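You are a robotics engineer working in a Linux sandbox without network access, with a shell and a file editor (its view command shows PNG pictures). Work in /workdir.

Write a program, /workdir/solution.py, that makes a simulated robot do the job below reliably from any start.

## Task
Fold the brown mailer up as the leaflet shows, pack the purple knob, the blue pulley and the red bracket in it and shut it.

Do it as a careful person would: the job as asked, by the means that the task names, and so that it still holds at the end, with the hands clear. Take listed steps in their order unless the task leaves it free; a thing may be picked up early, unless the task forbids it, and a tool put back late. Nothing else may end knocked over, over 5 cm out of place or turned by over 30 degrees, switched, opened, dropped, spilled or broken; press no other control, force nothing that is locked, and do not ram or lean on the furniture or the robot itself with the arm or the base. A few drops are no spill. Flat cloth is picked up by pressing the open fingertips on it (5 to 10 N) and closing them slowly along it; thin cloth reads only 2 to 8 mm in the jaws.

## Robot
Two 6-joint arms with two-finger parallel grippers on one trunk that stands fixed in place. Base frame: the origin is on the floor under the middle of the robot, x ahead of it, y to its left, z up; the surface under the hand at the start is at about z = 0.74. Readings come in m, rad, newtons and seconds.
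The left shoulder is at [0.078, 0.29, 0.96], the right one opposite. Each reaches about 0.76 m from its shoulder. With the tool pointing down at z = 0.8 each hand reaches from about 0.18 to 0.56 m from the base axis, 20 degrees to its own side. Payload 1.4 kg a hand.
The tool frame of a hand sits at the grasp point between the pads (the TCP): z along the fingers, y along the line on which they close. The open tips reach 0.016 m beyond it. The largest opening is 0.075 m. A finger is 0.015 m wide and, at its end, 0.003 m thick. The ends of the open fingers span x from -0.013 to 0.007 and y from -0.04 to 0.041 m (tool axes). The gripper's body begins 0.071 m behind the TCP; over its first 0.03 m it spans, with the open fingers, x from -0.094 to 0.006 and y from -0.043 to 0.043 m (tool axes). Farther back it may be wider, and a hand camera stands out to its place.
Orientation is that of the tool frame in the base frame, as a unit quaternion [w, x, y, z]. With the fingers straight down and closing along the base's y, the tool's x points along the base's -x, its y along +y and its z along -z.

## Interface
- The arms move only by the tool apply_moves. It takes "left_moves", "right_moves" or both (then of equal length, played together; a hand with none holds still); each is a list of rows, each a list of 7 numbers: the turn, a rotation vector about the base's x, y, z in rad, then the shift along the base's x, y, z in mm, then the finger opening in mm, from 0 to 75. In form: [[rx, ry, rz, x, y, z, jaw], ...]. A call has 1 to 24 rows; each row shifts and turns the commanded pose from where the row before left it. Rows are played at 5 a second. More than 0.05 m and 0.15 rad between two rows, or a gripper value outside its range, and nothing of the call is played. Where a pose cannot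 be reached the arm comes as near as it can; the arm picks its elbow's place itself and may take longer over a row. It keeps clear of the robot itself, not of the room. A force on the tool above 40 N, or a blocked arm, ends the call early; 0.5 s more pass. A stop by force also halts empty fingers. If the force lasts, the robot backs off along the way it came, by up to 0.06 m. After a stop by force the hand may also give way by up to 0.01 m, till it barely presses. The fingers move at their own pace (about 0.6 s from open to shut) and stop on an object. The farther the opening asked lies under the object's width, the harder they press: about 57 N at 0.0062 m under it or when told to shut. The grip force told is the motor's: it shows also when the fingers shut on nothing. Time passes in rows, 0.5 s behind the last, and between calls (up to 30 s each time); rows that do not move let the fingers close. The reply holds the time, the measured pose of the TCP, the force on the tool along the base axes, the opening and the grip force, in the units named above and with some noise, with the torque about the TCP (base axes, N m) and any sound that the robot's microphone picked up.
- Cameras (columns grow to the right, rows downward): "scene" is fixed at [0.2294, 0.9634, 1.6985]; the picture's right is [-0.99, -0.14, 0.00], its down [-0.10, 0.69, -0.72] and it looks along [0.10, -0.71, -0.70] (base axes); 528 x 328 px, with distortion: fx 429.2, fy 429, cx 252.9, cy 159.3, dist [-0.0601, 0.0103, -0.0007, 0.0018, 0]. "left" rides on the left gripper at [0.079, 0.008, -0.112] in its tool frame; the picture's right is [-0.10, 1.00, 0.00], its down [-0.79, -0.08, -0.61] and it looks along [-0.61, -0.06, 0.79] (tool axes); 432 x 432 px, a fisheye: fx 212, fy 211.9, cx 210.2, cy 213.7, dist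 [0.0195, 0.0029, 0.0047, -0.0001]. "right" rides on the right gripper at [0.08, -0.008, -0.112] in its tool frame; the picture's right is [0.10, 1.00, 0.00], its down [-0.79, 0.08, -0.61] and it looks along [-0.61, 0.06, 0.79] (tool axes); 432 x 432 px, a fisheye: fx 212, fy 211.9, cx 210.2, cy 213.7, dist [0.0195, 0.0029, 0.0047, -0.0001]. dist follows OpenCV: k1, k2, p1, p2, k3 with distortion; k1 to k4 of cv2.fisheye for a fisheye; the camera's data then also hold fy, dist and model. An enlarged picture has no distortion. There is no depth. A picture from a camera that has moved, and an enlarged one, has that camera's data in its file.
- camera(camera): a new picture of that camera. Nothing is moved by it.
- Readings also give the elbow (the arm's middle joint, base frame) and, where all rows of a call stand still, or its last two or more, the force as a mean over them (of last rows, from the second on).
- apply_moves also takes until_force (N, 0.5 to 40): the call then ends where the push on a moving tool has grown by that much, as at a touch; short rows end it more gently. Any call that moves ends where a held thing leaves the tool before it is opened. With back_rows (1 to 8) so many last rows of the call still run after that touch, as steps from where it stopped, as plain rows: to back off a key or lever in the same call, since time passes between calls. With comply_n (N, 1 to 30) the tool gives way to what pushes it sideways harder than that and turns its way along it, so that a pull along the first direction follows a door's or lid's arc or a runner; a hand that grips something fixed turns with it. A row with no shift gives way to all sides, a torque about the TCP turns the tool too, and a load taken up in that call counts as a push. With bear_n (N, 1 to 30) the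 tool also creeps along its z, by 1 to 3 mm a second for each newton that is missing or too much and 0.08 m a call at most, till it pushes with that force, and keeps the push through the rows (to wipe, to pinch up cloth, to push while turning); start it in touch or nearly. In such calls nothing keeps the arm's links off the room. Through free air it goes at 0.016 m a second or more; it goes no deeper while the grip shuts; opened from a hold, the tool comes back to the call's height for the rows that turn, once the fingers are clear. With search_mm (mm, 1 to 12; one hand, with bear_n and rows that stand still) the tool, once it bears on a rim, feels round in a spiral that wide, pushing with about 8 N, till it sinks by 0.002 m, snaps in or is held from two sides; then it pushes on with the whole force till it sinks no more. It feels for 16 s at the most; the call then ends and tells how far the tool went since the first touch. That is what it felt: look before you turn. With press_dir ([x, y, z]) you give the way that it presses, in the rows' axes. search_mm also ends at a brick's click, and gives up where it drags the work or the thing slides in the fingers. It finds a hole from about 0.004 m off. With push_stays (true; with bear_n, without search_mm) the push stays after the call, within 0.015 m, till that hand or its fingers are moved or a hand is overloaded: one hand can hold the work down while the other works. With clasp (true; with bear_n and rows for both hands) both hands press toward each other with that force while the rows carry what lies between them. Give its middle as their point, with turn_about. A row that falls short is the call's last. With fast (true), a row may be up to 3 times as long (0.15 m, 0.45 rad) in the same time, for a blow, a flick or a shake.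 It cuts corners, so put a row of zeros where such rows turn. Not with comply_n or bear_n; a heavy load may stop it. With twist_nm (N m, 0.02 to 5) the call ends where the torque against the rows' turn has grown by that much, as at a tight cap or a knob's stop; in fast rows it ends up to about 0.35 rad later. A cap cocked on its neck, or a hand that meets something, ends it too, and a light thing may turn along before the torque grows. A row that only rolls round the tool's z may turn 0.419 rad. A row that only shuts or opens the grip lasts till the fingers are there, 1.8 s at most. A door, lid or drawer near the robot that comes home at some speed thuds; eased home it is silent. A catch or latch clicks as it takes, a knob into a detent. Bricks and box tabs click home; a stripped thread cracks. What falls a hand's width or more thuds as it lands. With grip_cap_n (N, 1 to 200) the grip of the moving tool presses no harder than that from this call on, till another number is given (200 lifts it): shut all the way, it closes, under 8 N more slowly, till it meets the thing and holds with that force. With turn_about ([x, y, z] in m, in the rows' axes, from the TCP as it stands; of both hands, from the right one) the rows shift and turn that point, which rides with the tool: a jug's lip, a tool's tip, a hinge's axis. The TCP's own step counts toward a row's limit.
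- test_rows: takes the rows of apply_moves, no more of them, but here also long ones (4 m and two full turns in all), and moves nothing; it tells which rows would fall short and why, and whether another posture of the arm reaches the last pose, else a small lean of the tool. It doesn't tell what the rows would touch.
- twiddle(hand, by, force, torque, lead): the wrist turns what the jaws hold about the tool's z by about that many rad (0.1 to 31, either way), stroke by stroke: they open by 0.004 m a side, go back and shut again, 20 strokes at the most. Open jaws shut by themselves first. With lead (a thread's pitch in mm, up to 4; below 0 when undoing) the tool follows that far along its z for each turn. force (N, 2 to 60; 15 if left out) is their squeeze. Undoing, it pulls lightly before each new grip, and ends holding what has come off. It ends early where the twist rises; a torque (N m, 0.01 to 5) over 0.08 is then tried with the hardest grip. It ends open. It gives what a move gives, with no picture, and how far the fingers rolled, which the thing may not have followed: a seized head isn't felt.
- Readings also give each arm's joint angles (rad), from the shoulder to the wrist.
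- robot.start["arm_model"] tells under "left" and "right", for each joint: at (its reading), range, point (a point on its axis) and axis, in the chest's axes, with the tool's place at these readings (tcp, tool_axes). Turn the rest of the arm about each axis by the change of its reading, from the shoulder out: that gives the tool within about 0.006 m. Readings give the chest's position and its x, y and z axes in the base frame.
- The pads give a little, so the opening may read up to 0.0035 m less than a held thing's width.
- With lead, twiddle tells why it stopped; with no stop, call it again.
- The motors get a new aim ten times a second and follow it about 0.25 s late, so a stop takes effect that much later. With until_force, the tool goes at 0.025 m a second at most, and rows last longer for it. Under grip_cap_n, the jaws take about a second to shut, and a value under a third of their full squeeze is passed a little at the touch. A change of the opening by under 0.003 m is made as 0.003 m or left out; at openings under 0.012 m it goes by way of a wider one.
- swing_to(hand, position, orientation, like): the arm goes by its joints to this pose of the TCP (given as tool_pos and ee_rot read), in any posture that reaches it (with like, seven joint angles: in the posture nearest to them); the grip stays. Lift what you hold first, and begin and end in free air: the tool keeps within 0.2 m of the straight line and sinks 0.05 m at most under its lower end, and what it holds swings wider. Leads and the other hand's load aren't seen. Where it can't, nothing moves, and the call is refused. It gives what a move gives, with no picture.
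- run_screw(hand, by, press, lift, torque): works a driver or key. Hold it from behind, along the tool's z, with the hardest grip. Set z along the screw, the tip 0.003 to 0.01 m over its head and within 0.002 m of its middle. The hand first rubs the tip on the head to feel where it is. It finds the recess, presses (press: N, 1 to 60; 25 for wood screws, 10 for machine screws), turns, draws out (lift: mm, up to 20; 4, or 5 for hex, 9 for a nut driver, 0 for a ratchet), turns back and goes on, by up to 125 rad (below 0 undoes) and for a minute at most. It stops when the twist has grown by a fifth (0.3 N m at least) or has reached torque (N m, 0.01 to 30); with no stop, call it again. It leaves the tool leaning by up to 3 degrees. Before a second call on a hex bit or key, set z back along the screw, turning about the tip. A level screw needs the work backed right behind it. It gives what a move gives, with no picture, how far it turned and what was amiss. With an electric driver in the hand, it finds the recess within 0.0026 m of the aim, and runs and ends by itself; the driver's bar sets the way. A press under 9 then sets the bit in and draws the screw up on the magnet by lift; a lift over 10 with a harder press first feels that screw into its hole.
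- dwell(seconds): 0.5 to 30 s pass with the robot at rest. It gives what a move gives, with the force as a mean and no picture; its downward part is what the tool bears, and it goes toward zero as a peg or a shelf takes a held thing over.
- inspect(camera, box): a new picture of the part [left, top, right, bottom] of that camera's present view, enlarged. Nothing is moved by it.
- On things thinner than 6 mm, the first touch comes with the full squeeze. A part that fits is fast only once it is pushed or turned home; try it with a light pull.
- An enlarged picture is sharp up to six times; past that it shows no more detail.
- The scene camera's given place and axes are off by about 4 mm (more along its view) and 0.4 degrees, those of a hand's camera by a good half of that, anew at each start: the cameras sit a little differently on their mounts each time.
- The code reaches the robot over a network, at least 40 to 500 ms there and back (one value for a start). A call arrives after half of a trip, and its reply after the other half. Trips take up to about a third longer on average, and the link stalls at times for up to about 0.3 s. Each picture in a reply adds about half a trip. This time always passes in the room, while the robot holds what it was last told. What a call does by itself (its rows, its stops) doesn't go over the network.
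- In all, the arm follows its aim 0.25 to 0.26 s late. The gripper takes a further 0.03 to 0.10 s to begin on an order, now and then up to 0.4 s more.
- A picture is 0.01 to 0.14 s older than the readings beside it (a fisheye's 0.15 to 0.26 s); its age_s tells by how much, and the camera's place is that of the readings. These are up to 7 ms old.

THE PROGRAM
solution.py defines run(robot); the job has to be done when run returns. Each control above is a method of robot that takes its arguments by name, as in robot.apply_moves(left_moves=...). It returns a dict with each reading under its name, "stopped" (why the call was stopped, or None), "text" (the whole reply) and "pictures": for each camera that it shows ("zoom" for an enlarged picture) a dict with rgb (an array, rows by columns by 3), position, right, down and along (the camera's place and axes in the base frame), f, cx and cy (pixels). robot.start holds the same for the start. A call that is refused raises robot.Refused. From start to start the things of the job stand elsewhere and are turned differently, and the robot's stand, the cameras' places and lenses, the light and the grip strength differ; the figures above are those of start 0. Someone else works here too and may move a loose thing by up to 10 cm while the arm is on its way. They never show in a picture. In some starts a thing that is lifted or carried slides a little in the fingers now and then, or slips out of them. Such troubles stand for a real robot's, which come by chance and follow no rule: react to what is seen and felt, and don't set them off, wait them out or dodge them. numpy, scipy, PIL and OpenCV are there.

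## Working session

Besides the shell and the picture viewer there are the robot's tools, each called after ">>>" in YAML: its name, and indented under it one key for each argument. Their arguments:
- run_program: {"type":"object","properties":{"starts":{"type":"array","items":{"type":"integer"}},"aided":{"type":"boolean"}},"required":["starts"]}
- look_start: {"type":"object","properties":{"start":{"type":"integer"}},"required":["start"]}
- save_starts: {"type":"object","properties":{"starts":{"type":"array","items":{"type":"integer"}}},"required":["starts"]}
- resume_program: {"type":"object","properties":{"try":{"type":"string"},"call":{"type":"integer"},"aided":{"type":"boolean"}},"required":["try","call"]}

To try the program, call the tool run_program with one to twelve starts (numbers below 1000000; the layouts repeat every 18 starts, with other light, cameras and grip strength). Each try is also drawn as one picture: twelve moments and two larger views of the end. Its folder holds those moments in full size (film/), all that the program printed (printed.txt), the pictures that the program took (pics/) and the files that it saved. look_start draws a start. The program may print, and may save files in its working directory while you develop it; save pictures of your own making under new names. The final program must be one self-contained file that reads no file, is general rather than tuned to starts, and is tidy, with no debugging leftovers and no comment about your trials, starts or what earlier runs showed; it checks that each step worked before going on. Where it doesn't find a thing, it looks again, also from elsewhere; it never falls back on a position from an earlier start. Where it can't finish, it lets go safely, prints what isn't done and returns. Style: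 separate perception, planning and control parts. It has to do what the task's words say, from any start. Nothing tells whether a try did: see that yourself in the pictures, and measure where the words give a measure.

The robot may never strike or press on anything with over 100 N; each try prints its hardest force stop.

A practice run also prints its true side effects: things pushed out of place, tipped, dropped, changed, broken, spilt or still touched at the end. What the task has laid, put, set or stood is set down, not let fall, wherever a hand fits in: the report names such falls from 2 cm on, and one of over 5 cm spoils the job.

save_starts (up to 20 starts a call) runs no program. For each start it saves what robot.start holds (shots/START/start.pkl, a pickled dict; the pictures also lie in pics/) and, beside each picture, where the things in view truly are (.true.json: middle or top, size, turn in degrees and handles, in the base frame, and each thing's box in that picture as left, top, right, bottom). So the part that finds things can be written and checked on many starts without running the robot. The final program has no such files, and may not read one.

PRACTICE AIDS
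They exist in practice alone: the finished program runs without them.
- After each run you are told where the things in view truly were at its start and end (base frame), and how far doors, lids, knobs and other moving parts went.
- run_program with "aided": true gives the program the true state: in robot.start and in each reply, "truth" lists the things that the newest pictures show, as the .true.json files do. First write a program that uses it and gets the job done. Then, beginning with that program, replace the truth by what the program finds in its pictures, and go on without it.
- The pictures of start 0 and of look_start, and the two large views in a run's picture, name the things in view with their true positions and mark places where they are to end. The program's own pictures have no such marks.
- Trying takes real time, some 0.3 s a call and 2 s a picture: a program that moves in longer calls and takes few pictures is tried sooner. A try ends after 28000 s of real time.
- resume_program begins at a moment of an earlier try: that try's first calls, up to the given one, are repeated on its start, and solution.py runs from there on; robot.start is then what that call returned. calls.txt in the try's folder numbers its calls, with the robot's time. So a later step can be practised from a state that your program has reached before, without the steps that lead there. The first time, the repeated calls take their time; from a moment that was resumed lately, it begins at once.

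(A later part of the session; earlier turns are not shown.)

```bash
cd /workdir && cat src/5_planning.py
```

```text
# ======================================================================================
# Planning
# ======================================================================================

PAD_MIDDLE = np.array([-1.5, 0, TIP])


def attitude(yaw, lean_u=0, lean_v=0):
    """The tool pointing down with the blade's back at this yaw, its body then leaned toward u and v."""
    return rotation(np.radians([-lean_v, lean_u, 0])) @ rot_z(yaw) @ TOOL_DOWN


def square_attitude(yaw, lean_u=0, lean_v=0):
    """Like attitude, but at a yaw of 90 the pads stay parallel to the creases that run along v."""
    return rot_y(lean_u) @ rot_x(-lean_v) @ rot_z(yaw) @ TOOL_DOWN


def tip_pose(point, turn, jaw=0, finger=0):
    """The tool with one fingertip (0: the middle of both) over a point, its lowest corner at the point's height."""
    tip = PAD_MIDDLE + [0, finger * jaw / 2, 0]
    sides = (tip[1], tip[1] + 2.5 * finger) if finger else (-jaw / 2 - 2.5, jaw / 2 + 2.5)
    place = point - turn @ tip
    place[2] = point[2] - min((turn @ [x, y, TIP])[2] for x in (-7, 4) for y in sides)
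    return make_pose(turn, place)


def behind(panel, folds, spot, turn, jaw=0, finger=0, gap=0):
    """The tool whose finger touches a panel's outer face, with the fingertip over a spot of the panel."""
    frame = panel_pose(panel, folds)
    tool = make_pose(turn, transform(frame, [*spot, 0]) - turn @ (PAD_MIDDLE + [0, finger * jaw / 2, 0]))
    points = transform(inverse(frame) @ tool, finger_points(jaw, finger))
    depth = points[in_polygon(points, PANELS[panel].outline), 2].max()
    return shift(*(-(depth + gap) * frame[:3, 2])) @ tool


def tilt(angle):
    """The box frame with its front raised about the back crease."""
    return turn_about((BACK_U, 0, CARD / 2), (0, 1, 0), angle)


def viewing(camera, target):
    """The tool whose camera stands at one point and sees another, clear of its own fingers."""
    line = np.subtract(target, camera)
    lean = np.degrees(np.arctan2(np.hypot(line[0], line[1]), -line[2])) - 8
    turn = rot_z(np.degrees(np.arctan2(line[1], line[0]))) @ attitude(0, -lean)
    return make_pose(turn, camera - turn @ [79, 0, -112])


class Reach:
    """Makes aims for one hand from poses in a frame, as the left hand sees it."""

    def __init__(self, hand, frame):
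        self.mirror = np.eye(4) if hand.side > 0 else MIRROR
        self.frame = frame @ self.mirror

    def vector(self, vector):
        return self.frame[:3, :3] @ np.asarray(vector, float)

    def local(self, pose):
        return inverse(self.frame) @ pose @ self.mirror

    def pose(self, tool, jaw=0, push=NO_PUSH, step=14):
        return Aim(self.frame @ tool @ self.mirror, jaw, self.vector(push), step)

    def tip(self, point, turn, jaw=0, finger=0, push=NO_PUSH, step=30):
        return self.pose(tip_pose(point, turn, jaw, finger), jaw, push, step)

    def beside(self, aim, offset, step=30):
        return Aim(shift(*self.vector(offset)) @ aim.pose, aim.jaw, step=step)


class WingGrip:
    """The poses of a hand that pinches the lid's wing and so steers the lid and the back wall.

    The pads turn on the card as the wall comes up: 'twist' is the tool's turn about them.
    """

    PAD = np.array([-3, 0, 5.0])

    def __init__(self, hand):
        self.hand = hand
        self.along, self.aside = 182.0, 0.0

    def tool(self, back, wing, twist, lid=0):
        turn = rot_x(-90) @ rot_y(twist) @ TOOL_DOWN
        grip = make_pose(turn, [self.along, 120, CARD / 2] - turn @ self.PAD)
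        return shift(y=self.aside) @ panel_pose("wing", {"back": back, "lid": lid, "wing": wing}) @ grip

    def aim(self, frame, back, wing, twist, lid=0, push=NO_PUSH, jaw=0, step=14):
        return Reach(self.hand, frame).pose(self.tool(back, wing, twist, lid), jaw, push, step)

    def pry(self, frame, v, z, push=NO_PUSH, step=30):
        """The outer finger's pad at the flat wing's edge."""
        return Reach(self.hand, frame).tip((197, v, z), attitude(0, -18, 8), 46, 1, push, step)

    def fork(self, frame, v, z, push=NO_PUSH, step=8):
        """The open jaws round the wing's raised edge; the place is that of the lower fingertip."""
        turn = self.tool(0, 35, self.first_twist(frame))[:3, :3]
        return Reach(self.hand, frame).pose(make_pose(turn, [185, v, z] - turn @ (PAD_MIDDLE + [0, 25, 0])), 50, push, step)

    def pinch(self, frame):
        return self.aim(frame, 0, 35, self.first_twist(frame))

    def raising(self, room, frames, back, wing=None, lid=0):
        """The aim for this angle of the back wall in the first frame, and the wing's angle at that aim.

        Its twist is one that the arm can keep in all the frames; where need be, the wing is bent farther.
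        """
        wing = np.interp(back, [20, 45, 60, 75, 98], [35, 30, 25, 18, 10]) if wing is None else wing
        wanted = np.interp(back, [20, 45, 55, 75, 98], [-14, -5, 10, 18, 22])
        options = [(0.4 * abs(twist - wanted) + 0.7 * more, twist, wing + more) for twist in range(-35, 51, 5) for more in (0, 8, 16)]
        best, best_merit = None, -np.inf
        for cost, twist, angle in sorted(options):
            if 10 - cost > best_merit:
                aims = [self.aim(frame, back, angle, twist, lid) for frame in frames]
                merit = min(room.margin(self.hand, aims), 10) - cost
                if merit > best_merit:
                    best, best_merit = (aims[0], angle), merit
        return best

    def first_twist(self, frame):
        """The wrist cannot point the fingers back at the robot."""
        return -14 + np.clip(self.hand.side * heading(frame) + 5, -20, 0)

    def refit(self, frame, back, wing):
        """Takes over where the pads truly sit, given the folds that the hand was sent to make."""
        true = transform(Reach(self.hand, frame).local(self.hand.tool()), self.PAD)
        planned = transform(self.tool(back, wing, 0), self.PAD)
        radii = [np.hypot(point[0] - BACK_U, point[2] - CARD / 2) for point in (true, planned)]
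        self.along += np.clip(radii[0] - radii[1], -6, 6)
        self.aside += np.clip(true[1] - planned[1], -12, 12)


class FrontGrip:
    """The poses of a hand that pinches the front wall."""

    SPOT = 70

    def __init__(self, hand, v=SPOT):
        self.hand = hand
        turn = rot_y(-90) @ square_attitude(-90, 0, 22)
        self.grip = make_pose(turn, [-92, v, CARD / 2] - turn @ PAD_MIDDLE)

    def aim(self, frame, front, push=NO_PUSH, jaw=0, step=14):
        return Reach(self.hand, frame).pose(panel_pose("front", {"front": front}) @ self.grip, jaw, push, step)

    def refit(self, frame):
        """Takes over where the pads truly sit; returns the wall's angle, which is that of the pads."""
        tool = Reach(self.hand, frame).local(self.hand.tool())
        front = np.degrees(np.arctan2(tool[0, 1], tool[2, 1]))
        self.grip = inverse(panel_pose("front", {"front": front})) @ tool
        return front


def curl_pose(outer, top, inner, lean_v, jaw=0, gap=None):
    """The tool whose inner finger leads the inner wall round, and its opening.

    With a gap, the jaws open until the other finger stands that far off the outer wall.
    """
    folds = {"outer": outer, "top": top, "inner": inner}
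    turn = attitude(0, np.interp(outer + top, [60, 135], [-12, -24]), lean_v)
    for _ in range(1 if gap is None else 4):
        tool = behind("inner", folds, (-22, INNER_V + 42), turn, jaw, -1)
        if gap is not None:
            points = transform(tool, finger_points(jaw, 1))
            low = points[points[:, 2] < max(60, points[:, 2].min() + 1)]
            jaw = float(np.clip(jaw + (99.7 + gap - low[:, 1].min()) / cosd(lean_v), 0, 74))
    return tool, jaw


def cage_pose(back, lid, tuck, lean_u, depth, jaw=None):
    """The tool with one fingertip on the tuck flap, so far from its crease, and the other finger on the lid."""
    folds = {"back": back, "lid": lid, "tuck": tuck}
    turn = square_attitude(-90, lean_u, 26)
    across = turn[:, 1] * np.sign(turn[0, 1])
    fingertip = transform(panel_pose("tuck", folds), [TUCK_U + depth, -10, 0])
    if jaw is None:
        frame = panel_pose("lid", folds)
        to_corner = transform(frame, [240, -10, 0]) - fingertip
        jaw = float(np.clip(max(to_corner @ frame[:3, 2] / (across @ frame[:3, 2]), to_corner @ across), 8, 74))
    return make_pose(turn, fingertip + across * jaw / 2 - turn @ PAD_MIDDLE), jaw


def pressing(hand, frame, u, v, turn, force):
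    """The aims above a spot of the mailer, close over it, on it and pressing it; the attitude is in base axes."""
    reach = Reach(hand, shift(*transform(Reach(hand, frame).frame, (u, v, 0))))
    return [reach.tip((0, 0, 30), turn), reach.tip((0, 0, 9), turn, step=11), reach.tip((0, 0, CARD), turn, step=3.5),
            reach.tip((0, 0, CARD), turn, push=down(force))]


def pressing_lid(hand, frame):
    return pressing(hand, frame, 165, 24, attitude(0, -18, 22), 19)


def pressing_floor(hand, frame):
    """The way of holding the floor down that fits between the trunk and the rising lid."""
    return pressing(hand, frame, max(-30, 268 - frame[0, 3]), 0, attitude(-90, -12, 30), 13)


def highest_back(helper, frame):
    """How far the back wall can rise before the lid meets the motor that stands out of the helper's wrist."""
    _, points, axes = helper.kinematics.chain(helper.joints)
    u, _, z = transform(inverse(frame) @ helper.arm.base, points[4] + np.outer((46, -46), axes[4])).T
    to_motor = np.degrees(np.arctan2(z, u - BACK_U)).min()
    return 92 if to_motor > 95 else to_motor - 13


@dataclass(frozen=True)
class Grasp:
    """How a hand stands on a part: its yaw in base axes, how far ahead of the part's middle, and its leans.

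    'lean' is toward the hand's camera, 'cant' to its left.
    """
    hand: Hand
    yaw: float
    ahead: float
    lean: float
    cant: float = 0.0

    def overreach(self):
        """How far the fingertips lie ahead of the part's middle, when the leaning pads are on their spot."""
        return self.ahead + 7 * sind(self.lean)

    def aim(self, place, height, jaw=0, push=NO_PUSH, step=30):
        tip = np.r_[place[:2], TABLE + height] + self.overreach() * rot_z(self.yaw)[:, 0]
        return Aim(tip_pose(tip, rot_z(self.yaw) @ attitude(0, -self.lean, self.cant)), jaw, np.array(push), step)

    def way_from(self, start, place, height, jaw=0, step=30):
        """The aims that lead over a place, turning the way round that the wrist can go."""
        halfway = replace(self, yaw=(heading(start.pose) + self.yaw) / 2)
        return [halfway.aim((transform(start.pose, PAD_MIDDLE) + np.r_[place[:2], 0]) / 2, height, jaw, step=step),
                self.aim(place, height, jaw, step=step)]


class Room:
    """What the arms keep clear of: the trunk, all that is not bare mat, loose parts and the open box."""

    TRUNK_FRONT, TRUNK_TOP = 160, 850
    BOX_BLOCKS = (((0, 0, 0), (66, 102, 62)), ((72, 0, 0), (24, 138, 235)))
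    PACKING_LEAN, OPENING, HOVER = 28, 64, 105
    LEANS = (28, 14, 38, 0)

    def __init__(self, mat, parts=(), box=None):
        self.mat, self.parts, self.box = mat, list(parts), box

    def clearance(self, points):
        height, on_mat = points[:, 2] - TABLE, self.mat.depth(points)
        gaps = [np.maximum(on_mat, height - np.clip(70 - 0.8 * on_mat, 70, 150)),
                np.linalg.norm(np.maximum(points[:, ::2] - [self.TRUNK_FRONT, self.TRUNK_TOP], 0), axis=1) - 30]
        gaps += [np.maximum(np.linalg.norm(points[:, :2] - part[:2, 3], axis=1) - PART_RADIUS, height - PART_HEIGHT)
                 for part in self.parts]
        if self.box is not None:
            local = transform(inverse(self.box), points)
            gaps += [(np.abs(local - middle) - half).max(1) for middle, half in self.BOX_BLOCKS]
        return np.min(gaps, 0)

    def margin(self, hand, aims):
        """The least room in mm that the arm has at these aims; a degree to a joint's limit counts as 3 mm."""
        joints, margins = np.radians([20, 20, 90, 40, 90, 0]), []
        low, high = hand.kinematics.limits.T
        for aim in aims:
            joints, miss, lean = hand.arm.solve(aim.pose, joints)
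            spare = np.degrees(np.minimum(joints - low, high - joints) - Arm.LIMIT_MARGIN).min()
            axes = hand.kinematics.chain(joints)[1]
            margins += [3 * (spare - lean) - 20 * miss, self.clearance(transform(aim.pose, hand_points(aim.jaw))).min(),
                        self.clearance(np.linspace(axes[2], axes[3], 6)).min() - 35]
        return min(margins)

    def best_grasp(self, hand, place, grips, leans=LEANS, refused=()):
        """The grasp nearest to the one that packing needs that has room enough, and its margin."""
        def awkwardness(grasp):
            return 0.3 * abs(grasp.lean - self.PACKING_LEAN) + 0.04 * abs(grasp.yaw)

        best, best_margin, best_merit = None, 0, -np.inf
        for grasp in sorted((Grasp(hand, *grip, lean) for grip in grips for lean in leans), key=awkwardness):
            if 16 - awkwardness(grasp) <= best_merit:
                break
            if grasp in refused:
                continue
            aims = [grasp.aim(place, height, self.OPENING) for height in (2, self.HOVER)]
            if self.box is not None:
                aims += [aims[1].towards(beside_box(hand, self.box), share) for share in (0.3, 0.6)]
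            margin = self.margin(hand, aims)
            if min(margin, 16) - awkwardness(grasp) > best_merit:
                best, best_margin, best_merit = grasp, margin, min(margin, 16) - awkwardness(grasp)
        return best, best_margin

    def carrying_height(self, start, end):
        way = np.c_[np.linspace(start[:2], end[:2], 12), np.full(12, TABLE + 40)]
        return 40 if self.mat.depth(way).min() > 35 else 100


def within_reach(frame):
    """The frame from which the hands wait and look: the mailer's, but clear of the trunk."""
    return on_table(max(frame[0, 3], 370), frame[1, 3], np.clip(heading(frame), -5, 5))


def beside_box(hand, frame, jaw=0):
    return Reach(hand, within_reach(frame)).tip((-25, 245, Room.HOVER), attitude(0, -Room.PACKING_LEAN), jaw)


def packing_grasp(grasp, frame, slot):
    """The grasp that fits between the walls and the lid over a slot, and the place that the part gets by it."""
    placing = replace(grasp, yaw=heading(frame), lean=Room.PACKING_LEAN, cant=-0.12 * slot[1])
    tip_u = np.clip(slot[0] + placing.overreach(), -16, 7)
    return placing, transform(frame, (tip_u - placing.overreach(), slot[1], 0))


ANY_YAW = range(-100, 101, 20)


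def grips_of(part, pose):
    """The tool's yaws in base axes at which a part can be held, each with its distance ahead."""
    if part.grips is None:
        return [(yaw, 0) for yaw in ANY_YAW]
    return [((heading(pose) + yaw + 180) % 360 - 180, ahead) for yaw, ahead in part.grips]


class Layout:
    """Which hand leads, where the mailer lies for each side and for packing, and where the parts can wait."""

    FOLDING_X, PACKING_X = 395, 372
    FLAPS = prism([(u, side * v) for u, v in ((-120, 152), (-58, 222), (58, 222), (120, 152)) for side in (1, -1)], 0, 0)
    HAND_ROOM = prism(itertools.product((-130, 120), (0, 275)), 0, 0)

    def __init__(self, hands, mat, start):
        self.hands, self.mat, self.start, self.blank = hands, mat, start, TableMap()
        for polygon in OUTLINE.polygons(Box(start)):
            self.blank.mark_hull(polygon)
        self.leader, self.follower = max(itertools.permutations(hands), key=lambda pair: self.lead_margin(*pair, start))
        self.first, self.second = (self.folding_place(hand) for hand in (self.leader, self.follower))
        self.packing = on_table(self.PACKING_X, np.clip((self.first + self.second)[1, 3] / 2, -50, 50))
        self.busy = TableMap()
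        for before, after in ((start, self.first), (self.first, self.second), (self.second, self.packing)):
            for share in np.linspace(0.1, 1, 10):
                self.busy.mark_hull(transform(blend(before, after, share), self.FLAPS))
        for hand, place in ((self.leader, self.first), (self.follower, self.second)):
            self.busy.mark_hull(transform(Reach(hand, place).frame, self.HAND_ROOM))
        points = np.vstack([transform(aim.pose, hand_points(aim.jaw)) for aim in self.wing_aims(self.leader, start)])
        self.busy.mark_hull(points[points[:, 2] < TABLE + PART_HEIGHT + 10])

    @staticmethod
    def wing_aims(hand, start):
        grip = WingGrip(hand)
        return [grip.pry(start, 146, 0), grip.fork(start, 150, 30), grip.fork(start, 143, 2), grip.pinch(start),
                grip.aim(start, 75, 18, 20)]

    def lead_margin(self, hand, helper, start):
        room = Room(self.mat)
        return min(room.margin(hand, self.wing_aims(hand, start)),
                   room.margin(helper, pressing_lid(helper, start)[:1] + pressing_floor(helper, start)[:2]) + 10)

    def folding_place(self, hand):
        """Near the robot's middle, with bare mat under the flaps and nothing under the hand that folds a flap and its ears."""
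        def zone(us, vs):
            return np.array([(u, hand.side * v, 0) for u in range(*us, 15) for v in range(*vs, 10)])

        free = self.mat.with_near_side()
        zones = ((self.mat, zone((-90, 91), (-240, 231)), 1), (free, zone((-90, 91), (240, 351)), 1),
                 (free, zone((105, 136), (-90, 251)), 2), (free, zone((150, 196), (130, 251)), 0.5))

        def cost(place):
            taken = sum(weight * np.sum(area.depth(transform(place, points)) < 5) for area, points, weight in zones) / 900
            x, y = place[:2, 3]
            awkward = [(self.FOLDING_X - x) / 220, y / 1500, max(0, -hand.side * y - 90) / 350, heading(place) / 150]
            return taken + np.sum(np.square(awkward))

        return min((on_table(self.FOLDING_X - nearer, y, hand.side * yaw)
                    for nearer in (0, 15) for y in range(-180, 181, 5) for yaw in (0, 5)), key=cost)

    def hand_for(self, pose):
        return self.hands[int(pose[1, 3] < self.packing[1, 3])]

    def in_the_way(self, part, pose):
        later = Room(self.mat, box=self.packing)
        return (self.busy.depth(pose[:3, 3]) > -PART_RADIUS
                or later.best_grasp(self.hand_for(pose), pose[:3, 3], grips_of(part, pose))[1] < 0)

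    def waiting_place(self, grasp, origin, others):
        """A free place near by, out of the way, where the part can be taken again; and how to set it down there."""
        hand, spots = grasp.hand, TableMap.CELLS[::2, ::2].reshape(-1, 2)
        reach = np.linalg.norm(spots - hand.kinematics.points[0, :2], axis=1)
        spots = spots[(reach < 590) & (spots[:, 0] > 210) & (hand.side * (spots[:, 1] - self.packing[1, 3]) > 170)]
        free = np.min([self.mat.depth(spots), -self.busy.depth(spots), -self.blank.depth(spots)]
                      + [np.linalg.norm(spots - other[:2, 3], axis=1) - 45 for other in others], 0) - PART_RADIUS
        merits = np.minimum(free, 15) - np.linalg.norm(spots - origin[:2], axis=1) / 40
        later, options = Room(self.mat, others, self.packing), []
        for index in np.argsort(-merits)[:40]:
            setting, margin = later.best_grasp(hand, spots[index], [(yaw, grasp.ahead) for yaw in ANY_YAW], (grasp.lean,))
            options.append((min(margin, free[index]), spots[index], setting))
            if options[-1][0] > 10:
                break
        return max(options, key=lambda option: option[0])[1:]
```

```bash
cd /workdir && sed -n 1,420p src/7_steps.py
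```

```text
# ======================================================================================
# The steps of the job
# ======================================================================================


class LongWalls:
    """One hand steers the lid by a wing; the other holds the floor, creases the back wall and takes the front wall."""

    LIFT = 120

    def __init__(self, bench, hand, place):
        self.bench, self.hand, self.helper, self.place = bench, hand, bench.other(hand), place
        self.grip = WingGrip(hand)

    def steer(self, back, wing=0, lid=0, twist=30, frame=None, **options):
        return self.grip.aim(self.bench.box.pose if frame is None else frame, back, wing, twist, lid, **options)

    def take_wing(self):
        self.grip = WingGrip(self.hand)
        if self.bench.box["back"] < 25:
            self.pry_wing()
        else:
            self.pinch_raised_wing()
        self.bench.confirm_hold(self.hand, "wing", ONE_CARD)

    def pry_wing(self):
        """Pries the flat wing up by its edge, slips a finger under it and pinches it."""
        bench, hand, helper, grip = self.bench, self.hand, self.helper, self.grip
        before = bench.box.pose
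        bench.move({hand: [bench.reach(hand).beside(grip.pry(before, 150, 100), (-45, 0, 0), 40)],
                    helper: [bench.reach(helper).beside(pressing_lid(helper, before)[0], (-15, 50, 80), 40)]}, wait=1)
        bench.look(bench.hands)
        frame = bench.box.pose
        if not near(frame, before, 25, 10):
            raise Setback("the mailer has been moved")

        def edge(*spot, **options):
            return grip.pry(frame, *spot, **options)

        holding = pressing_lid(helper, frame)
        bench.move({hand: [edge(145, 15), edge(145, 0, step=8), edge(145, 0, down(5))], helper: holding}, back=0)
        if bench.box[hand.own("wing")] < 9:
            seat = [edge(138, 0, (0, -3, -5)), edge(135, 0, (0, -6, -5)), edge(135, 0, (0, -9, -4)), edge(135, 0, (0, -9.5, -3))]
            arc = [edge(WING_V - 1 + 49 * cosd(angle), 49 * sind(angle), (0, -9.5, 0), 4) for angle in (4, 10, 20, 31, 42)]
            aims = seat + arc + [edge(128, 33), edge(146, 30)]
            bench.move({hand: aims, helper: [holding[-1].but(push=holding[-1].push - 0.4 * aim.push * (1, 1, 0)) for aim in aims]},
                       **hand.own_folds(wing=17))
        pinch = grip.pinch(frame)
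        bench.move({hand: [edge(148, 25), grip.fork(frame, 152, 25, step=30), grip.fork(frame, 144, 2), grip.fork(frame, 143, 2, down(2)),
                           grip.fork(frame, 130, 2, (0, -3, -1), 5), grip.fork(frame, 119, 7, (0, -2, 0), 5),
                           pinch.but(jaw=8, step=5), pinch]}, wait=3, **hand.own_folds(wing=35))

    def pinch_raised_wing(self):
        bench, hand, box = self.bench, self.hand, self.bench.box
        astride = self.grip.raising(Room(bench.mat), [box.pose], box["back"], box[hand.own("wing")], box["lid"])[0].but(jaw=44)
        off = astride.backed_off(55)
        bench.move({hand: [bench.reach(hand).beside(off, (-30, 20, 50)), off, astride, astride.but(jaw=10), astride.but(jaw=0)]}, wait=3)

    def bring_to_place(self):
        """Raises the lid clear of what stands behind it and slides the mailer to where both hands reach it well."""
        bench, hand, helper, room = self.bench, self.hand, self.helper, Room(self.bench.mat)
        self.take_wing()
        start, on_floor = bench.box.pose, pressing_floor(helper, bench.box.pose)
        bench.move({helper: [helper.aim.eased(), bench.reach(helper).beside(helper.aim, (0, 0, 25))] + on_floor})
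        top = highest_back(helper, start)
        rising = [self.grip.raising(room, [start], back)[0] for back in np.linspace(20, top, 6)
                  if back > min(bench.box["back"], top - 1)]
        carrying, wing = self.grip.raising(room, [blend(start, self.place, share) for share in (0, 0.5, 1)], 55, 20)
        bench.move({hand: rising}, back=top - 6, lid=6, **hand.own_folds(wing=10))
        bench.driver.dwell(8)
        bench.move({hand: [self.grip.raising(room, [start], (top + 55) / 2)[0], carrying]},
                   wait=2, back=50, lid=5, **hand.own_folds(wing=wing))
        bench.move({helper: [on_floor[1], bench.reach(helper).beside(on_floor[1], (10, 50, 110))]})
        for _ in range(3):
            grip = inverse(bench.box.pose) @ hand.aim.pose
            way = [shift(z=3) @ blend(bench.box.pose, self.place, share) for share in (0.1, 0.5, 0.9)] + [self.place]
            bench.move({hand: [Aim(pose @ grip, step=12) for pose in way],
                        helper: [Reach(helper, self.place).pose(LOOKOUT, step=40)]}, wait=2, pose=self.place)
            bench.look([helper], SLIGHTLY_RAISED)
            bench.expect(laid_flat(bench.box.pose))
            if near(bench.box.pose, self.place, 15, 5):
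                self.grip.refit(bench.box.pose, 55, wing)
                return
        raise Setback("the mailer does not follow the hand")

    def crease_back(self):
        """Card springs back by almost half, so the wall is folded right over and pressed."""
        bench, hand, helper = self.bench, self.hand, self.helper
        reach = bench.reach(helper)
        turn = attitude(-30, -22, 25)
        on_floor = pressing(helper, bench.box.pose, -30, 0, turn, 17)
        bench.move({helper: [reach.tip((-50, 40, 100), turn)] + on_floor})
        bench.move({hand: [self.steer(75, 12, twist=25), self.steer(94, 4, push=down(3))]}, back=94, **hand.own_folds(wing=4))
        bench.move({hand: [self.steer(96, 4, push=down(6))],
                    helper: [on_floor[1], reach.tip((-42, 0, 22), turn), reach.tip((-70, 40, 60), turn),
                             reach.tip((-100, 190, 120), attitude(-40, -15, 30))]})
        turn = attitude(-55, 0, 22)
        bench.move({hand: [self.steer(back, 0, lid, push=down(6)) for back, lid in ((110, -2), (124, -4), (138, -6))],
                    helper: [reach.tip((-40, 240, 120), turn), reach.tip((45, 220, 90), turn)]},
                   back=133, **hand.own_folds(wing=0))

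        def on_wall(back, force, gap=0):
            spot = transform(panel_pose("back", {"back": back}), [BACK_U + 49, 30, -gap]) + [4 * sind(back), 0, 0]
            return reach.tip(spot, turn, push=force * np.array([-sind(back + 6), 0, cosd(back + 6)]), step=30 if gap else 8)

        bench.move({helper: [reach.tip((42, 130, 70), turn), on_wall(135, 0, 16), on_wall(136, 3)]})
        for back, force in ((141, 7), (145, 11), (149, 15), (153, 19)):
            bench.move({helper: [on_wall(back, force)], hand: [self.steer(back, -2, -6, push=(0.35 * force, 0, -4))]},
                       wait=6, back=back - 6)
        # Meanwhile the wing is bent back: if it stayed bent from the prying, it would catch the side flap.
        bench.move({hand: [self.steer(153, -22, -6).but(push=hand.aim.push)]})
        bench.driver.dwell(8)
        bench.move({hand: [self.steer(142, 0, -6, push=down(5))],
                    helper: [on_wall(146, 0), on_wall(140, 0, 25), reach.tip((36, 130, 70), turn), reach.tip((30, 230, 100), turn)]},
                   back=136, lid=-3, back_ear=-24, back_ear_r=-24)
        bench.move({hand: [self.steer(125, 0, -4, push=down(4)), self.steer(105, 0, -3, push=down(2)), self.steer(90, 2, -1)],
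                    helper: [reach.tip((-60, 250, 160), turn)]}, back=90)
        bench.look_out([helper])
        self.grip.refit(bench.box.pose, 90, 2)

    def fold_front(self):
        """The flat front wall can only be taken in the air; both hands fold it up as they set the mailer down."""
        bench, hand, helper = self.bench, self.hand, self.helper
        if not hand.hold:
            self.take_wing()
        start = bench.box.pose
        air = shift(-10, 15 * hand.side, self.LIFT) @ self.place @ make_pose(rot_z(18 * hand.side))
        bench.move({hand: [self.steer(78, 5, frame=shift(z=20) @ start), self.steer(69, 7, frame=shift(z=50) @ start),
                           self.steer(60, 8, frame=air, step=20)],
                    helper: [Reach(helper, air).pose(viewing((-170, 270, 150), (0, 0, 40)), 46, step=40)]},
                   wait=2, pose=shift(z=-12) @ air @ tilt(10), back=70)
        bench.look([helper], IN_THE_AIR)
        level = self.fork_front()
        grip = FrontGrip(helper)
        offset, steering, folding = inverse(air) @ level, [], []
        for share in np.r_[np.linspace(0, 1, 15)[1:-2], np.linspace(0.89, 1, 5)]:
            frame = blend(air, shift(z=self.LIFT) @ self.place, ramp(share, 0.3, 0.9))
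            frame = shift(z=-self.LIFT * ramp(share, 0.3, 1)) @ frame
            steering.append(self.steer(60 + 24 * share, 8 - 5 * share, frame=frame, step=40))
            frame = frame @ blend(offset, np.eye(4), min(1, 1.5 * share)) @ tilt(26 * (1 - share))
            folding.append(grip.aim(frame, np.interp(share, [0, 0.3, 0.8], [14, 50, 90]), step=40))
        bench.move({hand: steering, helper: folding}, pose=self.place, back=84, front=90)
        # In lightly shut jaws the card can turn, so that the floor comes to lie flat.
        bench.move({hand: [self.steer(84, -10, push=down(3))], helper: [folding[-1].but(push=down(7))]},
                   wait=8, grip=8, **hand.own_folds(wing=0))
        bench.release(hand)

    def fork_front(self):
        """Takes the front wall between the open jaws; returns the mailer's frame without its tilt."""
        bench, helper = self.bench, self.helper
        turn = square_attitude(-90, -50, 22)

        def frames():
            level = bench.box.pose @ tilt(-np.degrees(np.arcsin(-bench.box.pose[2, 0])))
            return level, transform(inverse(level) @ bench.box.panel("front"), [-120, FrontGrip.SPOT * helper.side, CARD / 2])

        def fork(ahead, up, step=30):
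            level, edge = frames()
            tip = [edge[0] + ahead, FrontGrip.SPOT, edge[2] + up]
            return Reach(helper, level).pose(make_pose(turn, tip - turn @ PAD_MIDDLE), 46, step=step)

        bench.move({helper: [fork(-45, 60), fork(-25, 25)]})
        with suppress(Setback):  # this nearer look only refines the last one
            bench.look([helper], IN_THE_AIR)
        level, seated = frames()[0], fork(28, 0, 10)
        pinch = FrontGrip(helper).aim(level @ tilt(26), 14)
        bench.move({helper: [fork(-16, 2), seated]})
        bench.move({helper: [seated.towards(pinch, 0.7).but(jaw=40), pinch.but(jaw=12), pinch]},
                   wait=3, pose=level @ tilt(26), back=84, front=14)
        bench.confirm_hold(helper, "front wall", ONE_CARD)
        return level


class SideWall:
    """One hand folds in the ears of its side, rolls the side flap over them and locks its tabs in the floor.

    A subclass says how the other hand holds the mailer meanwhile.
    """

    # An ear's angle, and the tool's attitude at that angle.
    EAR_ATTITUDES = {"front_ear": ((-15, 0, -2, 16), (55, 0, -17, 18), (152, 0, -22, 21)),
                     "back_ear": ((-65, 10, 6, 44), (-15, 10, -4, 44), (30, 25, -12, 44), (90, 68, -22, 41), (152, 68, -33, 41))}

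    def __init__(self, bench, hand, place):
        self.bench, self.hand, self.helper, self.place = bench, hand, bench.other(hand), place
        self.clicks_before_rolling = None

    def fold(self):
        """Goes on from the state that the pictures show."""
        self.hold_mailer()
        if self.clicks_before_rolling is None:
            self.fold_ears()
            self.lift_flap()
            self.fold_ears()
        if self.angle("outer") < 80:
            self.square_walls()
            self.roll()
        else:
            self.bench.move({self.hand: [self.astride(100, 130, 44), self.astride(88, 72, 44)]})
        self.lock()

    def angle(self, crease):
        return self.bench.box[self.hand.own(crease)]

    def walls(self):
        return {crease: self.bench.box[crease] for crease in ("front", "back", "lid")}

    def fold_ear(self, ear, approach, retreat, farthest, seconds):
        """Folds an ear far over and holds it there, so that it springs back to a right angle."""
        bench, hand, reach = self.bench, self.hand, self.bench.reach(self.hand)
        keys = np.array(self.EAR_ATTITUDES[ear], float)
        spot = (np.sign(PANELS[ear].outline[0, 0]) * (BACK_U + 30), WALL_V + 42)

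        def push(angle, force=1.5):
            folds = {**self.walls(), ear: angle}
            tool = behind(ear, folds, spot, attitude(*(np.interp(angle, keys[:, 0], keys[:, k]) for k in (1, 2, 3))))
            return reach.pose(tool, push=force * panel_pose(ear, folds)[:3, 2])

        start = min(self.angle(ear), 0)
        first, last = push(start - 20, 0), push(100, 0)
        bench.move({hand: [reach.beside(first, offset) for offset in approach] + [first]})
        angles = np.linspace(start, farthest, 10)
        bench.move({hand: [push(angle) for angle in angles]})
        if hand.is_off_aim():
            way_back = [push(angle, 0) for angle in angles[::-1]] + [first] + [reach.beside(first, offset) for offset in approach[::-1]]
            bench.move({hand: way_back}, **hand.own_folds(**{ear: start}))
            return
        bench.expect(**hand.own_folds(**{ear: farthest}))
        bench.driver.dwell(seconds)
        bench.move({hand: [push(125, 0), last, reach.beside(last, retreat)]}, **hand.own_folds(**{ear: 90}))

    def ears_are_in(self):
        return min(self.angle("front_ear"), self.angle("back_ear")) >= 70

    def fold_ears(self):
        bench = self.bench
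        for _ in range(3):
            if self.ears_are_in():
                return
            if self.angle("front_ear") < 70:
                self.fold_ear("front_ear", [(0, 30, 90), (0, 10, 55)], (0, 20, 45), 152, 2)
            if self.angle("back_ear") < 70:
                self.fold_ear("back_ear", [(-70, 70, 55), (0, 70, 55)], (-5, 50, 25), 160, 7)
                if "back" not in bench.settled:
                    bench.expect(back=bench.box["back"] - 12)
            bench.look_out([self.hand])
        if not self.ears_are_in():
            raise Setback(f"the {self.hand.name} ears do not stay in")

    def low(self, v, z, step=30):
        return self.bench.reach(self.hand).tip((-32, v, z), attitude(0, -10, np.interp(v, [205, 240], [46, 34])), step=step)

    def curl(self, outer, top=0, inner=0, lean=None, jaw=0, gap=None, force=0, step=12):
        lean = np.interp(outer, [30, 60, 90], [50, 45, 30]) if lean is None else lean
        tool, jaw = curl_pose(outer, top, inner, lean, jaw, gap)
        normal = panel_pose("inner", {"outer": outer, "top": top, "inner": inner})[:3, 2]
        return self.bench.reach(self.hand).pose(tool, jaw, force * normal, step)

    def astride(self, v, z, jaw, push=NO_PUSH, step=30):
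        return self.bench.reach(self.hand).tip((-22, v, z), attitude(0, -24), jaw, push=push, step=step)

    def lift_flap(self):
        """The helper lifts the flap's edge off the table and lowers it onto a finger, which bends it up for good."""
        bench, hand, helper = self.bench, self.hand, self.helper
        if self.angle("outer") > 10:
            return
        before, (lifting, lifted, resting) = bench.box, self.lifting()
        under, curls = self.low(205, 5, 10), [self.curl(outer) for outer in (16, 21, 26, 30)]
        bench.move({hand: [self.low(215, 100), self.low(245, 45), self.low(238, 5)], helper: lifting}, pose=lifted.pose, **lifted.folds)
        bench.move({hand: [under]})
        bench.move({hand: curls, helper: lifting[-2::-1] + [resting]}, pose=before.pose, **{**before.folds, hand.own("outer"): 28})
        bench.move({hand: [self.curl(36, force=1), self.curl(46, force=1)]}, wait=3, **hand.own_folds(outer=46))
        bench.move({hand: [self.curl(30), self.curl(12), self.low(245, 10), self.low(250, 70)]}, **hand.own_folds(outer=18))
        bench.look_out([hand])
        if self.angle("outer") < 8:
            raise Setback(f"the {hand.name} flap stays flat")

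    def raise_straight_flap(self):
        bench, hand = self.bench, self.hand
        bench.move({hand: [self.low(230, 130), self.low(245, 30), self.low(235, 5), self.low(205, 5, 10), self.curl(25)]})
        bench.move({hand: [self.curl(outer, force=1) for outer in (40, 52, 64, 77, 90)]}, **hand.own_folds(outer=90))
        self.clicks_before_rolling = bench.driver.clicks
        bench.move({hand: [self.curl(90, 20, lean=28, force=2.5), self.curl(90, 45, lean=25, jaw=25, force=3),
                           self.curl(90, 68, lean=23, jaw=50, gap=20, force=3), self.curl(90, 90, lean=20, jaw=60, gap=10, force=3)]},
                   **hand.own_folds(top=90))

    def raise_curled_flap(self):
        """A flap that has been rolled before stays curled: it passes between the open jaws while one finger raises the outer wall."""
        bench, hand, reach = self.bench, self.hand, self.bench.reach(self.hand)

        def push(outer, force=0, gap=0):
            folds = {"outer": outer}
            tool = behind("outer", folds, (-22, WALL_V + 48), attitude(0, -24, 40), 74, 1, gap)
            return reach.pose(tool, 74, force * panel_pose("outer", folds)[:3, 2], 12)

        start, top, inner = (self.angle(crease) for crease in ("outer", "top", "inner"))
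        first = push(min(start, 50), gap=5)
        bench.move({hand: [reach.beside(first, (-30, 50, 90)), first.backed_off(60), first]})
        bench.move({hand: [push(outer, 2) for outer in np.linspace(start, 90, 4)]
                    + [self.curl(90, top, inner, 30, 60, 0, 1), self.curl(90, 88, 30, 12, 60, 1, 3)]}, **hand.own_folds(outer=90, top=88))

    def roll(self):
        """Turns the inner wall down, and waits for the crease of the wall's top to lose some of its spring."""
        bench, hand = self.bench, self.hand
        turning = [self.curl(90, 90, inner, lean, jaw, gap, force, 5) for inner, lean, jaw, gap, force
                   in ((15, 15, 60, 3, 3), (32, 9, 50, 0, 3), (47, 3, 40, 0, 2), (62, 0, 30, 0, 1))]
        if self.clicks_before_rolling is None:
            self.raise_straight_flap()
        else:
            self.raise_curled_flap()
            del turning[0]
        bench.move({hand: turning}, **hand.own_folds(top=90, inner=60))
        if hand.is_off_aim():
            raise Setback(f"the {hand.name} inner wall does not turn down")
        bench.driver.dwell(9)

    def seat_tabs(self):
        """A hard pinch brings the tabs over their slots; as it eases they slide down into them."""
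        bench, hand = self.bench, self.hand
        bench.move({hand: [self.astride(82.7, 22, 34), self.astride(82.7, 3, 34, step=6), self.astride(82.7, 3, 34, down(6))]}, wait=1)
        if hand.is_off_aim():
            raise Setback(f"the {hand.name} hand does not get astride of its wall")
        bench.move({hand: [self.astride(82.7, 5, 34), self.astride(87.7, 6, 20), self.astride(WALL_V, 7, 0)]}, wait=3,
                   **hand.own_folds(top=75, inner=105, front_ear=90, back_ear=90))
        if not DOUBLE_WALL[0] < hand.width < DOUBLE_WALL[1]:
            raise Setback(f"the {hand.name} inner wall did not go down: the jaws closed to {hand.width:.1f} mm")
        for grip in (3.5, 2):
            bench.move({hand: [self.astride(WALL_V, 3, 0, down(6))]}, wait=4, grip=grip)
        bench.move({hand: [self.astride(WALL_V, 5, 30)]}, wait=1, grip=bench.driver.grip)
        bench.move({hand: [self.astride(WALL_V, 73, 30)]})

    def press_top(self, u):
        reach, turn = self.bench.reach(self.hand), attitude(-65, -18, 8)
        above = reach.tip((u - 5, 93, 82), turn)
        self.bench.move({self.hand: [above, reach.tip((u, 93, 62), turn, step=6), reach.tip((u, 93, 61), turn, push=down(19))]}, wait=5)
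        self.bench.move({self.hand: [reach.tip((u, 93, 62), turn), above]})

    def lock(self):
        """Seats the tabs and presses on the wall's top, till both have clicked into their slots."""
        bench, hand = self.bench, self.hand
        for u in (-5, -5, -30, 12, -5):
            self.seat_tabs()
            self.press_top(u)
            if bench.driver.clicks >= self.clicks_before_rolling + 2:
                bench.settle(**hand.own_folds(outer=90, top=81, inner=98, front_ear=90, back_ear=90))
                return
            bench.move({hand: [self.astride(88, 72, 44)]})
        raise Setback(f"the tabs of the {hand.name} wall did not click")


class FirstSideWall(SideWall):
    """The helper holds the front wall upright; the back wall has to stand by itself."""

    def __init__(self, bench, hand, place):
        super().__init__(bench, hand, place)
        self.grip = FrontGrip(self.helper)

    def hold_mailer(self):
        bench, helper = self.bench, self.helper
        bench.settle(lid=0)
        bench.look_out([self.hand])
        if not helper.hold:
            take_front_wall(bench, helper, FrontGrip.SPOT)
        bench.expect(front=self.grip.refit(bench.box.pose))
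        front = 88 if self.angle("outer") < 10 else 90
        if not near(bench.box.pose, self.place, 12, 5):
            way = [shift(z=2) @ bench.box.pose, shift(z=2) @ self.place, self.place]
            bench.move({helper: [self.grip.aim(pose, front) for pose in way]}, pose=self.place, front=front)
            bench.look_out([self.hand])
            self.grip.refit(bench.box.pose)
        bench.move({helper: [self.grip.aim(bench.box.pose, front), self.grip.aim(bench.box.pose, front, down(12))]}, front=front)

    def lifting(self):
        """The helper's aims that lift the flap's edge, the mailer at their end and the aim that holds it down again."""
        pose = self.bench.box.pose
        self.grip.refit(pose)
        rising = [self.grip.aim(shift(z=z) @ pose, 88, step=20 if z else 5) for z in (0, 18, 35, 50)]
        return rising, Box(pose @ tilt(24), {"front": 64}), self.grip.aim(pose, 90, down(12))

    def nudge_back(self, angle):
        bench, hand, reach = self.bench, self.hand, self.bench.reach(self.hand)

        def push(back, lid=0, force=0):
            return reach.pose(behind("lid", {"back": back, "lid": lid}, (195, 76), attitude(0, 0, 50)), push=(-force, 0, 0))

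        first, last = push(bench.box["back"] - 9), push(77)
        bench.move({hand: [reach.tip((10, 210, 120), attitude(0, 0, 50)), reach.beside(first, (0, 90, 0)), first]})
        bench.move({hand: [push(angle - 6, 0, 1), push(angle, 3, 1.5)]}, wait=4, back=angle)
        bench.move({hand: [push(angle - 3), last, reach.beside(last, (0, 95, 0))]})

    def square_walls(self):
        """The flap clears the wing only while the back wall leans back a little, and the ear only while it leans no more."""
        angle = 85
        for _ in range(4):
            self.nudge_back(angle)
            self.bench.look_out([self.hand])
            if self.bench.box["back"] > 84.5:
                return
            angle += min(86.5 - self.bench.box["back"], 4)
        raise Setback("the back wall does not stay up")


class SecondSideWall(SideWall):
    """The helper holds the finished wall of the other side."""

    def hold_mailer(self):
        slide_by_wall(self.bench, self.helper, self.place)

    def lifting(self):
        pose, holding = self.bench.box.pose, self.helper.aim
        hinge = transform(pose, (0, 98.3 * self.helper.side, CARD / 2))
        rolls = [turn_about(hinge, self.hand.side * pose[:3, 0], angle) for angle in (0, 3, 6, 9)]
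        return [holding.eased().but(pose=roll @ holding.pose) for roll in rolls], Box(rolls[-1] @ pose), holding

    def square_walls(self):
        """The finished side holds them square."""


def take_front_wall(bench, hand, v):
    grip, pose, front = FrontGrip(hand, v), bench.box.pose, bench.box["front"]
```

>>> run_program:
  starts: [498475,610727,668202,650708,660215,936068,696430,315519,946442,949912,795244,900949]
  aided: false

```text
start 498475: the program ran to its end; ended at 746 s after 506 calls; force stops 1, the hardest at 40 N; side effects: none; picture: runs/093_start498475/film.png
truly, at the start (base frame, m): brown mailer middle [0.35, -0.034, 0.741], turned -103.0 degrees; purple knob middle [0.526, 0.186, 0.75], turned -100.0 degrees; brown mailer inside top [0.354, -0.035, 0.743], turned -103.0 degrees; blue pulley middle [0.433, -0.296, 0.75], turned -69.0 degrees; red bracket middle [0.284, -0.303, 0.75], turned 160.0 degrees; brown mailer left front ear middle [0.291, 0.106, 0.741], turned to -0.0 degrees (shut 90.0, open 0.0); spool pinion middle [0.426, -0.396, 0.774], turned -90.0 degrees; brown mailer left outer wall middle [0.379, 0.09, 0.741], turned to 0.0 degrees (shut 90.0, open 0.0); crank middle [0.356, -0.41, 0.766], turned 90.0 degrees; brown mailer left wall top middle [0.387, 0.122, 0.741], turned to 0.0 degrees (shut 90.0, open 0.0); brown mailer left inner wall middle [0.394, 0.153, 0.741], turned to 0.0 degrees (shut 90.0, open 0.0); brown mailer right inner wall middle [0.306, -0.22, 0.741], turned to 0.0 degrees (shut 90.0, open 0.0); brown mailer front wall middle [0.262, -0.013, 0.741], turned to 0.0 degrees (shut 90.0, open 0.0); brown mailer right wall top middle [0.314, -0.189, 0.741], turned to 0.0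 degrees (shut 90.0, open 0.0); brown mailer right back ear middle [0.409, -0.173, 0.741], turned to 0.0 degrees (shut 90.0, open 0.0); crank gear middle [0.426, -0.466, 0.783], turned -90.0 degrees
truly, at the end (base frame, m): brown mailer right wall top middle [0.388, -0.144, 0.8], turned to 81.3 degrees (shut 90.0, open 0.0); brown mailer left wall top middle [0.374, 0.046, 0.8], turned to 80.6 degrees (shut 90.0, open 0.0); brown mailer left lid wing middle [0.375, 0.038, 0.776], turned to 90.1 degrees (shut 90.0, open 0.0); brown mailer right lid wing middle [0.387, -0.135, 0.776], turned to 92.0 degrees (shut 90.0, open 0.0); brown mailer right outer wall middle [0.388, -0.147, 0.771], turned to 89.6 degrees (shut 90.0, open 0.0); brown mailer right inner wall middle [0.387, -0.14, 0.772], turned to 97.9 degrees (shut 90.0, open 0.0); brown mailer left inner wall middle [0.375, 0.042, 0.772], turned to 98.6 degrees (shut 90.0, open 0.0); brown mailer left outer wall middle [0.374, 0.049, 0.771], turned to 89.6 degrees (shut 90.0, open 0.0); brown mailer lid middle [0.381, -0.049, 0.797], turned to 91.0 degrees (shut 90.0, open 0.0); brown mailer front wall middle [0.319, -0.053, 0.77], turned to 89.2 degrees (shut 90.0, open 0.0); brown mailer tuck flap middle [0.322, -0.053, 0.769], turned to 88.6 degrees (shut 90.0, open 0.0); brown mailer back wall middle [0.442, -0.045, 0.771], turned to 91.2 degrees (shut 90.0, open 0.0); spool pinion middle [0.426, -0.396, 0.774], turned -90.0 degrees; crank middle [0.356, -0.41, 0.766], turned 90.0 degrees; red hex driver middle [0.485, 0.334, 0.818], turned -90.0 degrees; crank gear middle [0.426, -0.466, 0.783], turned -90.0 degrees
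truly, parts that move: brown mailer left front ear turns from 90 (shut) to 0 (open) degrees: -0 at the start, -0.2 to 166.2 on the way, 89.5 at the end; brown mailer left outer wall turns from 90 (shut) to 0 (open) degrees: 0 at the start, 0 to 90 on the way, 89.6 at the end; brown mailer left wall top turns from 90 (shut) to 0 (open) degrees: 0 at the start, 0 to 98.4 on the way, 80.6 at the end; brown mailer left inner wall turns from 90 (shut) to 0 (open) degrees: 0 at the start, 0 to 110.7 on the way, 98.6 at the end; brown mailer right inner wall turns from 90 (shut) to 0 (open) degrees: 0 at the start, 0 to 110.9 on the way, 97.9 at the end; brown mailer front wall turns from 90 (shut) to 0 (open) degrees: 0 at the start, 0 to 89.6 on the way, 89.2 at the end; brown mailer right wall top turns from 90 (shut) to 0 (open) degrees: 0 at the start, -0.1 to 98.3 on the way, 81.3 at the end; brown mailer right back ear turns from 90 (shut) to 0 (open) degrees: 0 at the start, -39 to 159.7 on the way, 89.6 at the end
While folding the back wall: stopped in row 17 (right hand): the force on the tool passed its limit at 40 N (the readings are from after the stop); the commanded pose is now the measured one

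start 610727: the program ran to its end; ended at 689 s after 494 calls; force stops 0; side effects: none; picture: runs/093_start610727/film.png
truly, at the start (base frame, m): brown mailer middle [0.279, -0.103, 0.741], turned -83.0 degrees; purple knob middle [0.529, 0.101, 0.75], turned -85.0 degrees; brown mailer inside top [0.283, -0.102, 0.743], turned -83.0 degrees; blue pulley middle [0.413, -0.35, 0.75], turned 91.0 degrees; red bracket middle [0.512, -0.269, 0.75], turned 156.0 degrees; brown mailer left outer wall middle [0.264, 0.024, 0.741], turned to 0.0 degrees (shut 90.0, open 0.0); brown mailer left wall top middle [0.26, 0.056, 0.741], turned to 0.0 degrees (shut 90.0, open 0.0); brown mailer left inner wall middle [0.256, 0.088, 0.741], turned to 0.0 degrees (shut 90.0, open 0.0); brown mailer left back ear middle [0.353, 0.029, 0.741], turned to 0.0 degrees (shut 90.0, open 0.0); brown mailer left front ear middle [0.176, 0.008, 0.741], turned to -0.0 degrees (shut 90.0, open 0.0); brown mailer back wall middle [0.369, -0.092, 0.741], turned to -0.0 degrees (shut 90.0, open 0.0); brown mailer front wall middle [0.189, -0.113, 0.741], turned to 0.0 degrees (shut 90.0, open 0.0); brown mailer left lid wing middle [0.446, 0.026, 0.741], turned to 0.0 degrees (shut 90.0, open 0.0); brown mailer right wall top middle [0.297, -0.261, 0.741], turned to 0.0 degrees (shut 90.0, open 0.0); brown mailer right outer wall middle [0.294, -0.229, 0.741], turned to 0.0 degrees (shut 90.0, open 0.0); brown mailer right inner wall middle [0.301, -0.293, 0.741], turned to 0.0 degrees (shut 90.0, open 0.0)
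truly, at the end (base frame, m): brown mailer left wall top middle [0.351, 0.042, 0.8], turned to 80.4 degrees (shut 90.0, open 0.0); brown mailer right wall top middle [0.366, -0.148, 0.8], turned to 82.6 degrees (shut 90.0, open 0.0); brown mailer left lid wing middle [0.351, 0.033, 0.776], turned to 91.8 degrees (shut 90.0, open 0.0); brown mailer left inner wall middle [0.351, 0.038, 0.772], turned to 98.8 degrees (shut 90.0, open 0.0); brown mailer left outer wall middle [0.351, 0.045, 0.771], turned to 89.6 degrees (shut 90.0, open 0.0); brown mailer right lid wing middle [0.366, -0.139, 0.776], turned to 93.3 degrees (shut 90.0, open 0.0); brown mailer right outer wall middle [0.367, -0.151, 0.771], turned to 89.6 degrees (shut 90.0, open 0.0); brown mailer right inner wall middle [0.366, -0.144, 0.772], turned to 96.6 degrees (shut 90.0, open 0.0); brown mailer lid middle [0.359, -0.053, 0.797], turned to 91.1 degrees (shut 90.0, open 0.0); brown mailer front wall middle [0.297, -0.058, 0.77], turned to 89.3 degrees (shut 90.0, open 0.0); brown mailer back wall middle [0.419, -0.048, 0.771], turned to 91.1 degrees (shut 90.0, open 0.0); red hex driver middle [0.535, 0.284, 0.818], turned -90.0 degrees; crank middle [0.406, -0.46, 0.766], turned 90.0 degrees; spool pinion middle [0.476, -0.446, 0.774], turned -90.0 degrees; tool stand middle [0.503, 0.33, 0.763], turned -90.0 degrees; crank gear middle [0.476, -0.516, 0.783], turned -90.0 degrees
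truly, parts that move: brown mailer left outer wall turns from 90 (shut) to 0 (open) degrees: 0 at the start, 0 to 90.4 on the way, 89.6 at the end; brown mailer left wall top turns from 90 (shut) to 0 (open) degrees: 0 at the start, 0 to 98.8 on the way, 80.4 at the end; brown mailer left inner wall turns from 90 (shut) to 0 (open) degrees: 0 at the start, 0 to 106.6 on the way, 98.8 at the end; brown mailer left back ear turns from 90 (shut) to 0 (open) degrees: 0 at the start, -28.8 to 163.4 on the way, 89.5 at the end; brown mailer left front ear turns from 90 (shut) to 0 (open) degrees: -0 at the start, -0 to 161.3 on the way, 89.5 at the end; brown mailer back wall turns from 90 (shut) to 0 (open) degrees: -0 at the start, -0 to 148.3 on the way, 91.1 at the end; brown mailer front wall turns from 90 (shut) to 0 (open) degrees: 0 at the start, 0 to 89.5 on the way, 89.3 at the end; brown mailer left lid wing turns from 90 (shut) to 0 (open) degrees: 0 at the start, 0 to 155.7 on the way, 91.8 at the end

start 668202: the program ran to its end; ended at 747 s after 484 calls; force stops 0; side effects: none; picture: runs/093_start668202/film.png
truly, at the start (base frame, m): brown mailer middle [0.303, 0.069, 0.741], turned -89.0 degrees; purple knob middle [0.469, 0.276, 0.75], turned -79.0 degrees; brown mailer inside top [0.307, 0.069, 0.743], turned -89.0 degrees; blue pulley middle [0.396, -0.212, 0.75], turned -71.0 degrees; red bracket middle [0.497, -0.187, 0.75], turned -152.0 degrees; brown mailer right inner wall middle [0.304, -0.123, 0.741], turned to 0.0 degrees (shut 90.0, open 0.0); brown mailer right wall top middle [0.304, -0.091, 0.741], turned to 0.0 degrees (shut 90.0, open 0.0); brown mailer left outer wall middle [0.301, 0.197, 0.741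], turned to 0.0 degrees (shut 90.0, open 0.0); brown mailer right outer wall middle [0.304, -0.058, 0.741], turned to 0.0 degrees (shut 90.0, open 0.0); brown mailer left wall top middle [0.301, 0.229, 0.741], turned to 0.0 degrees (shut 90.0, open 0.0); brown mailer left front ear middle [0.212, 0.19, 0.741], turned to -0.0 degrees (shut 90.0, open 0.0); brown mailer left inner wall middle [0.301, 0.261, 0.741], turned to 0.0 degrees (shut 90.0, open 0.0); brown mailer right front ear middle [0.215, -0.054, 0.741], turned to -0.0 degrees (shut 90.0, open 0.0); brown mailer right back ear middle [0.393, -0.052, 0.741], turned to 0.0 degrees (shut 90.0, open 0.0); brown mailer left back ear middle [0.391, 0.192, 0.741], turned to 0.0 degrees (shut 90.0, open 0.0); brown mailer front wall middle [0.212, 0.068, 0.741], turned to 0.0 degrees (shut 90.0, open 0.0)
truly, at the end (base frame, m): brown mailer left wall top middle [0.359, 0.111, 0.8], turned to 80.4 degrees (shut 90.0, open 0.0); brown mailer right wall top middle [0.375, -0.079, 0.8], turned to 82.1 degrees (shut 90.0, open 0.0); brown mailer left lid wing middle [0.36, 0.101, 0.776], turned to 92.7 degrees (shut 90.0, open 0.0); brown mailer left inner wall middle [0.359, 0.107, 0.772], turned to 98.7 degrees (shut 90.0, open 0.0); brown mailer left outer wall middle [0.359, 0.114, 0.771], turned to 89.6 degrees (shut 90.0, open 0.0); brown mailer right lid wing middle [0.374, -0.07, 0.776], turned to 93.7 degrees (shut 90.0, open 0.0); brown mailer right outer wall middle [0.375, -0.083, 0.771], turned to 89.6 degrees (shut 90.0, open 0.0); brown mailer right inner wall middle [0.374, -0.075, 0.772], turned to 97.2 degrees (shut 90.0, open 0.0); brown mailer lid middle [0.368, 0.016, 0.797], turned to 91.3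 degrees (shut 90.0, open 0.0); brown mailer front wall middle [0.305, 0.011, 0.77], turned to 89.4 degrees (shut 90.0, open 0.0); brown mailer tuck flap middle [0.308, 0.011, 0.769], turned to 88.3 degrees (shut 90.0, open 0.0); brown mailer back wall middle [0.428, 0.021, 0.771], turned to 90.9 degrees (shut 90.0, open 0.0); crank middle [0.406, -0.31, 0.766], turned 90.0 degrees; spool pinion middle [0.476, -0.296, 0.774], turned -90.0 degrees; crank gear middle [0.476, -0.366, 0.783], turned -90.0 degrees; spacer tube middle [0.406, -0.4, 0.763], turned -90.0 degrees
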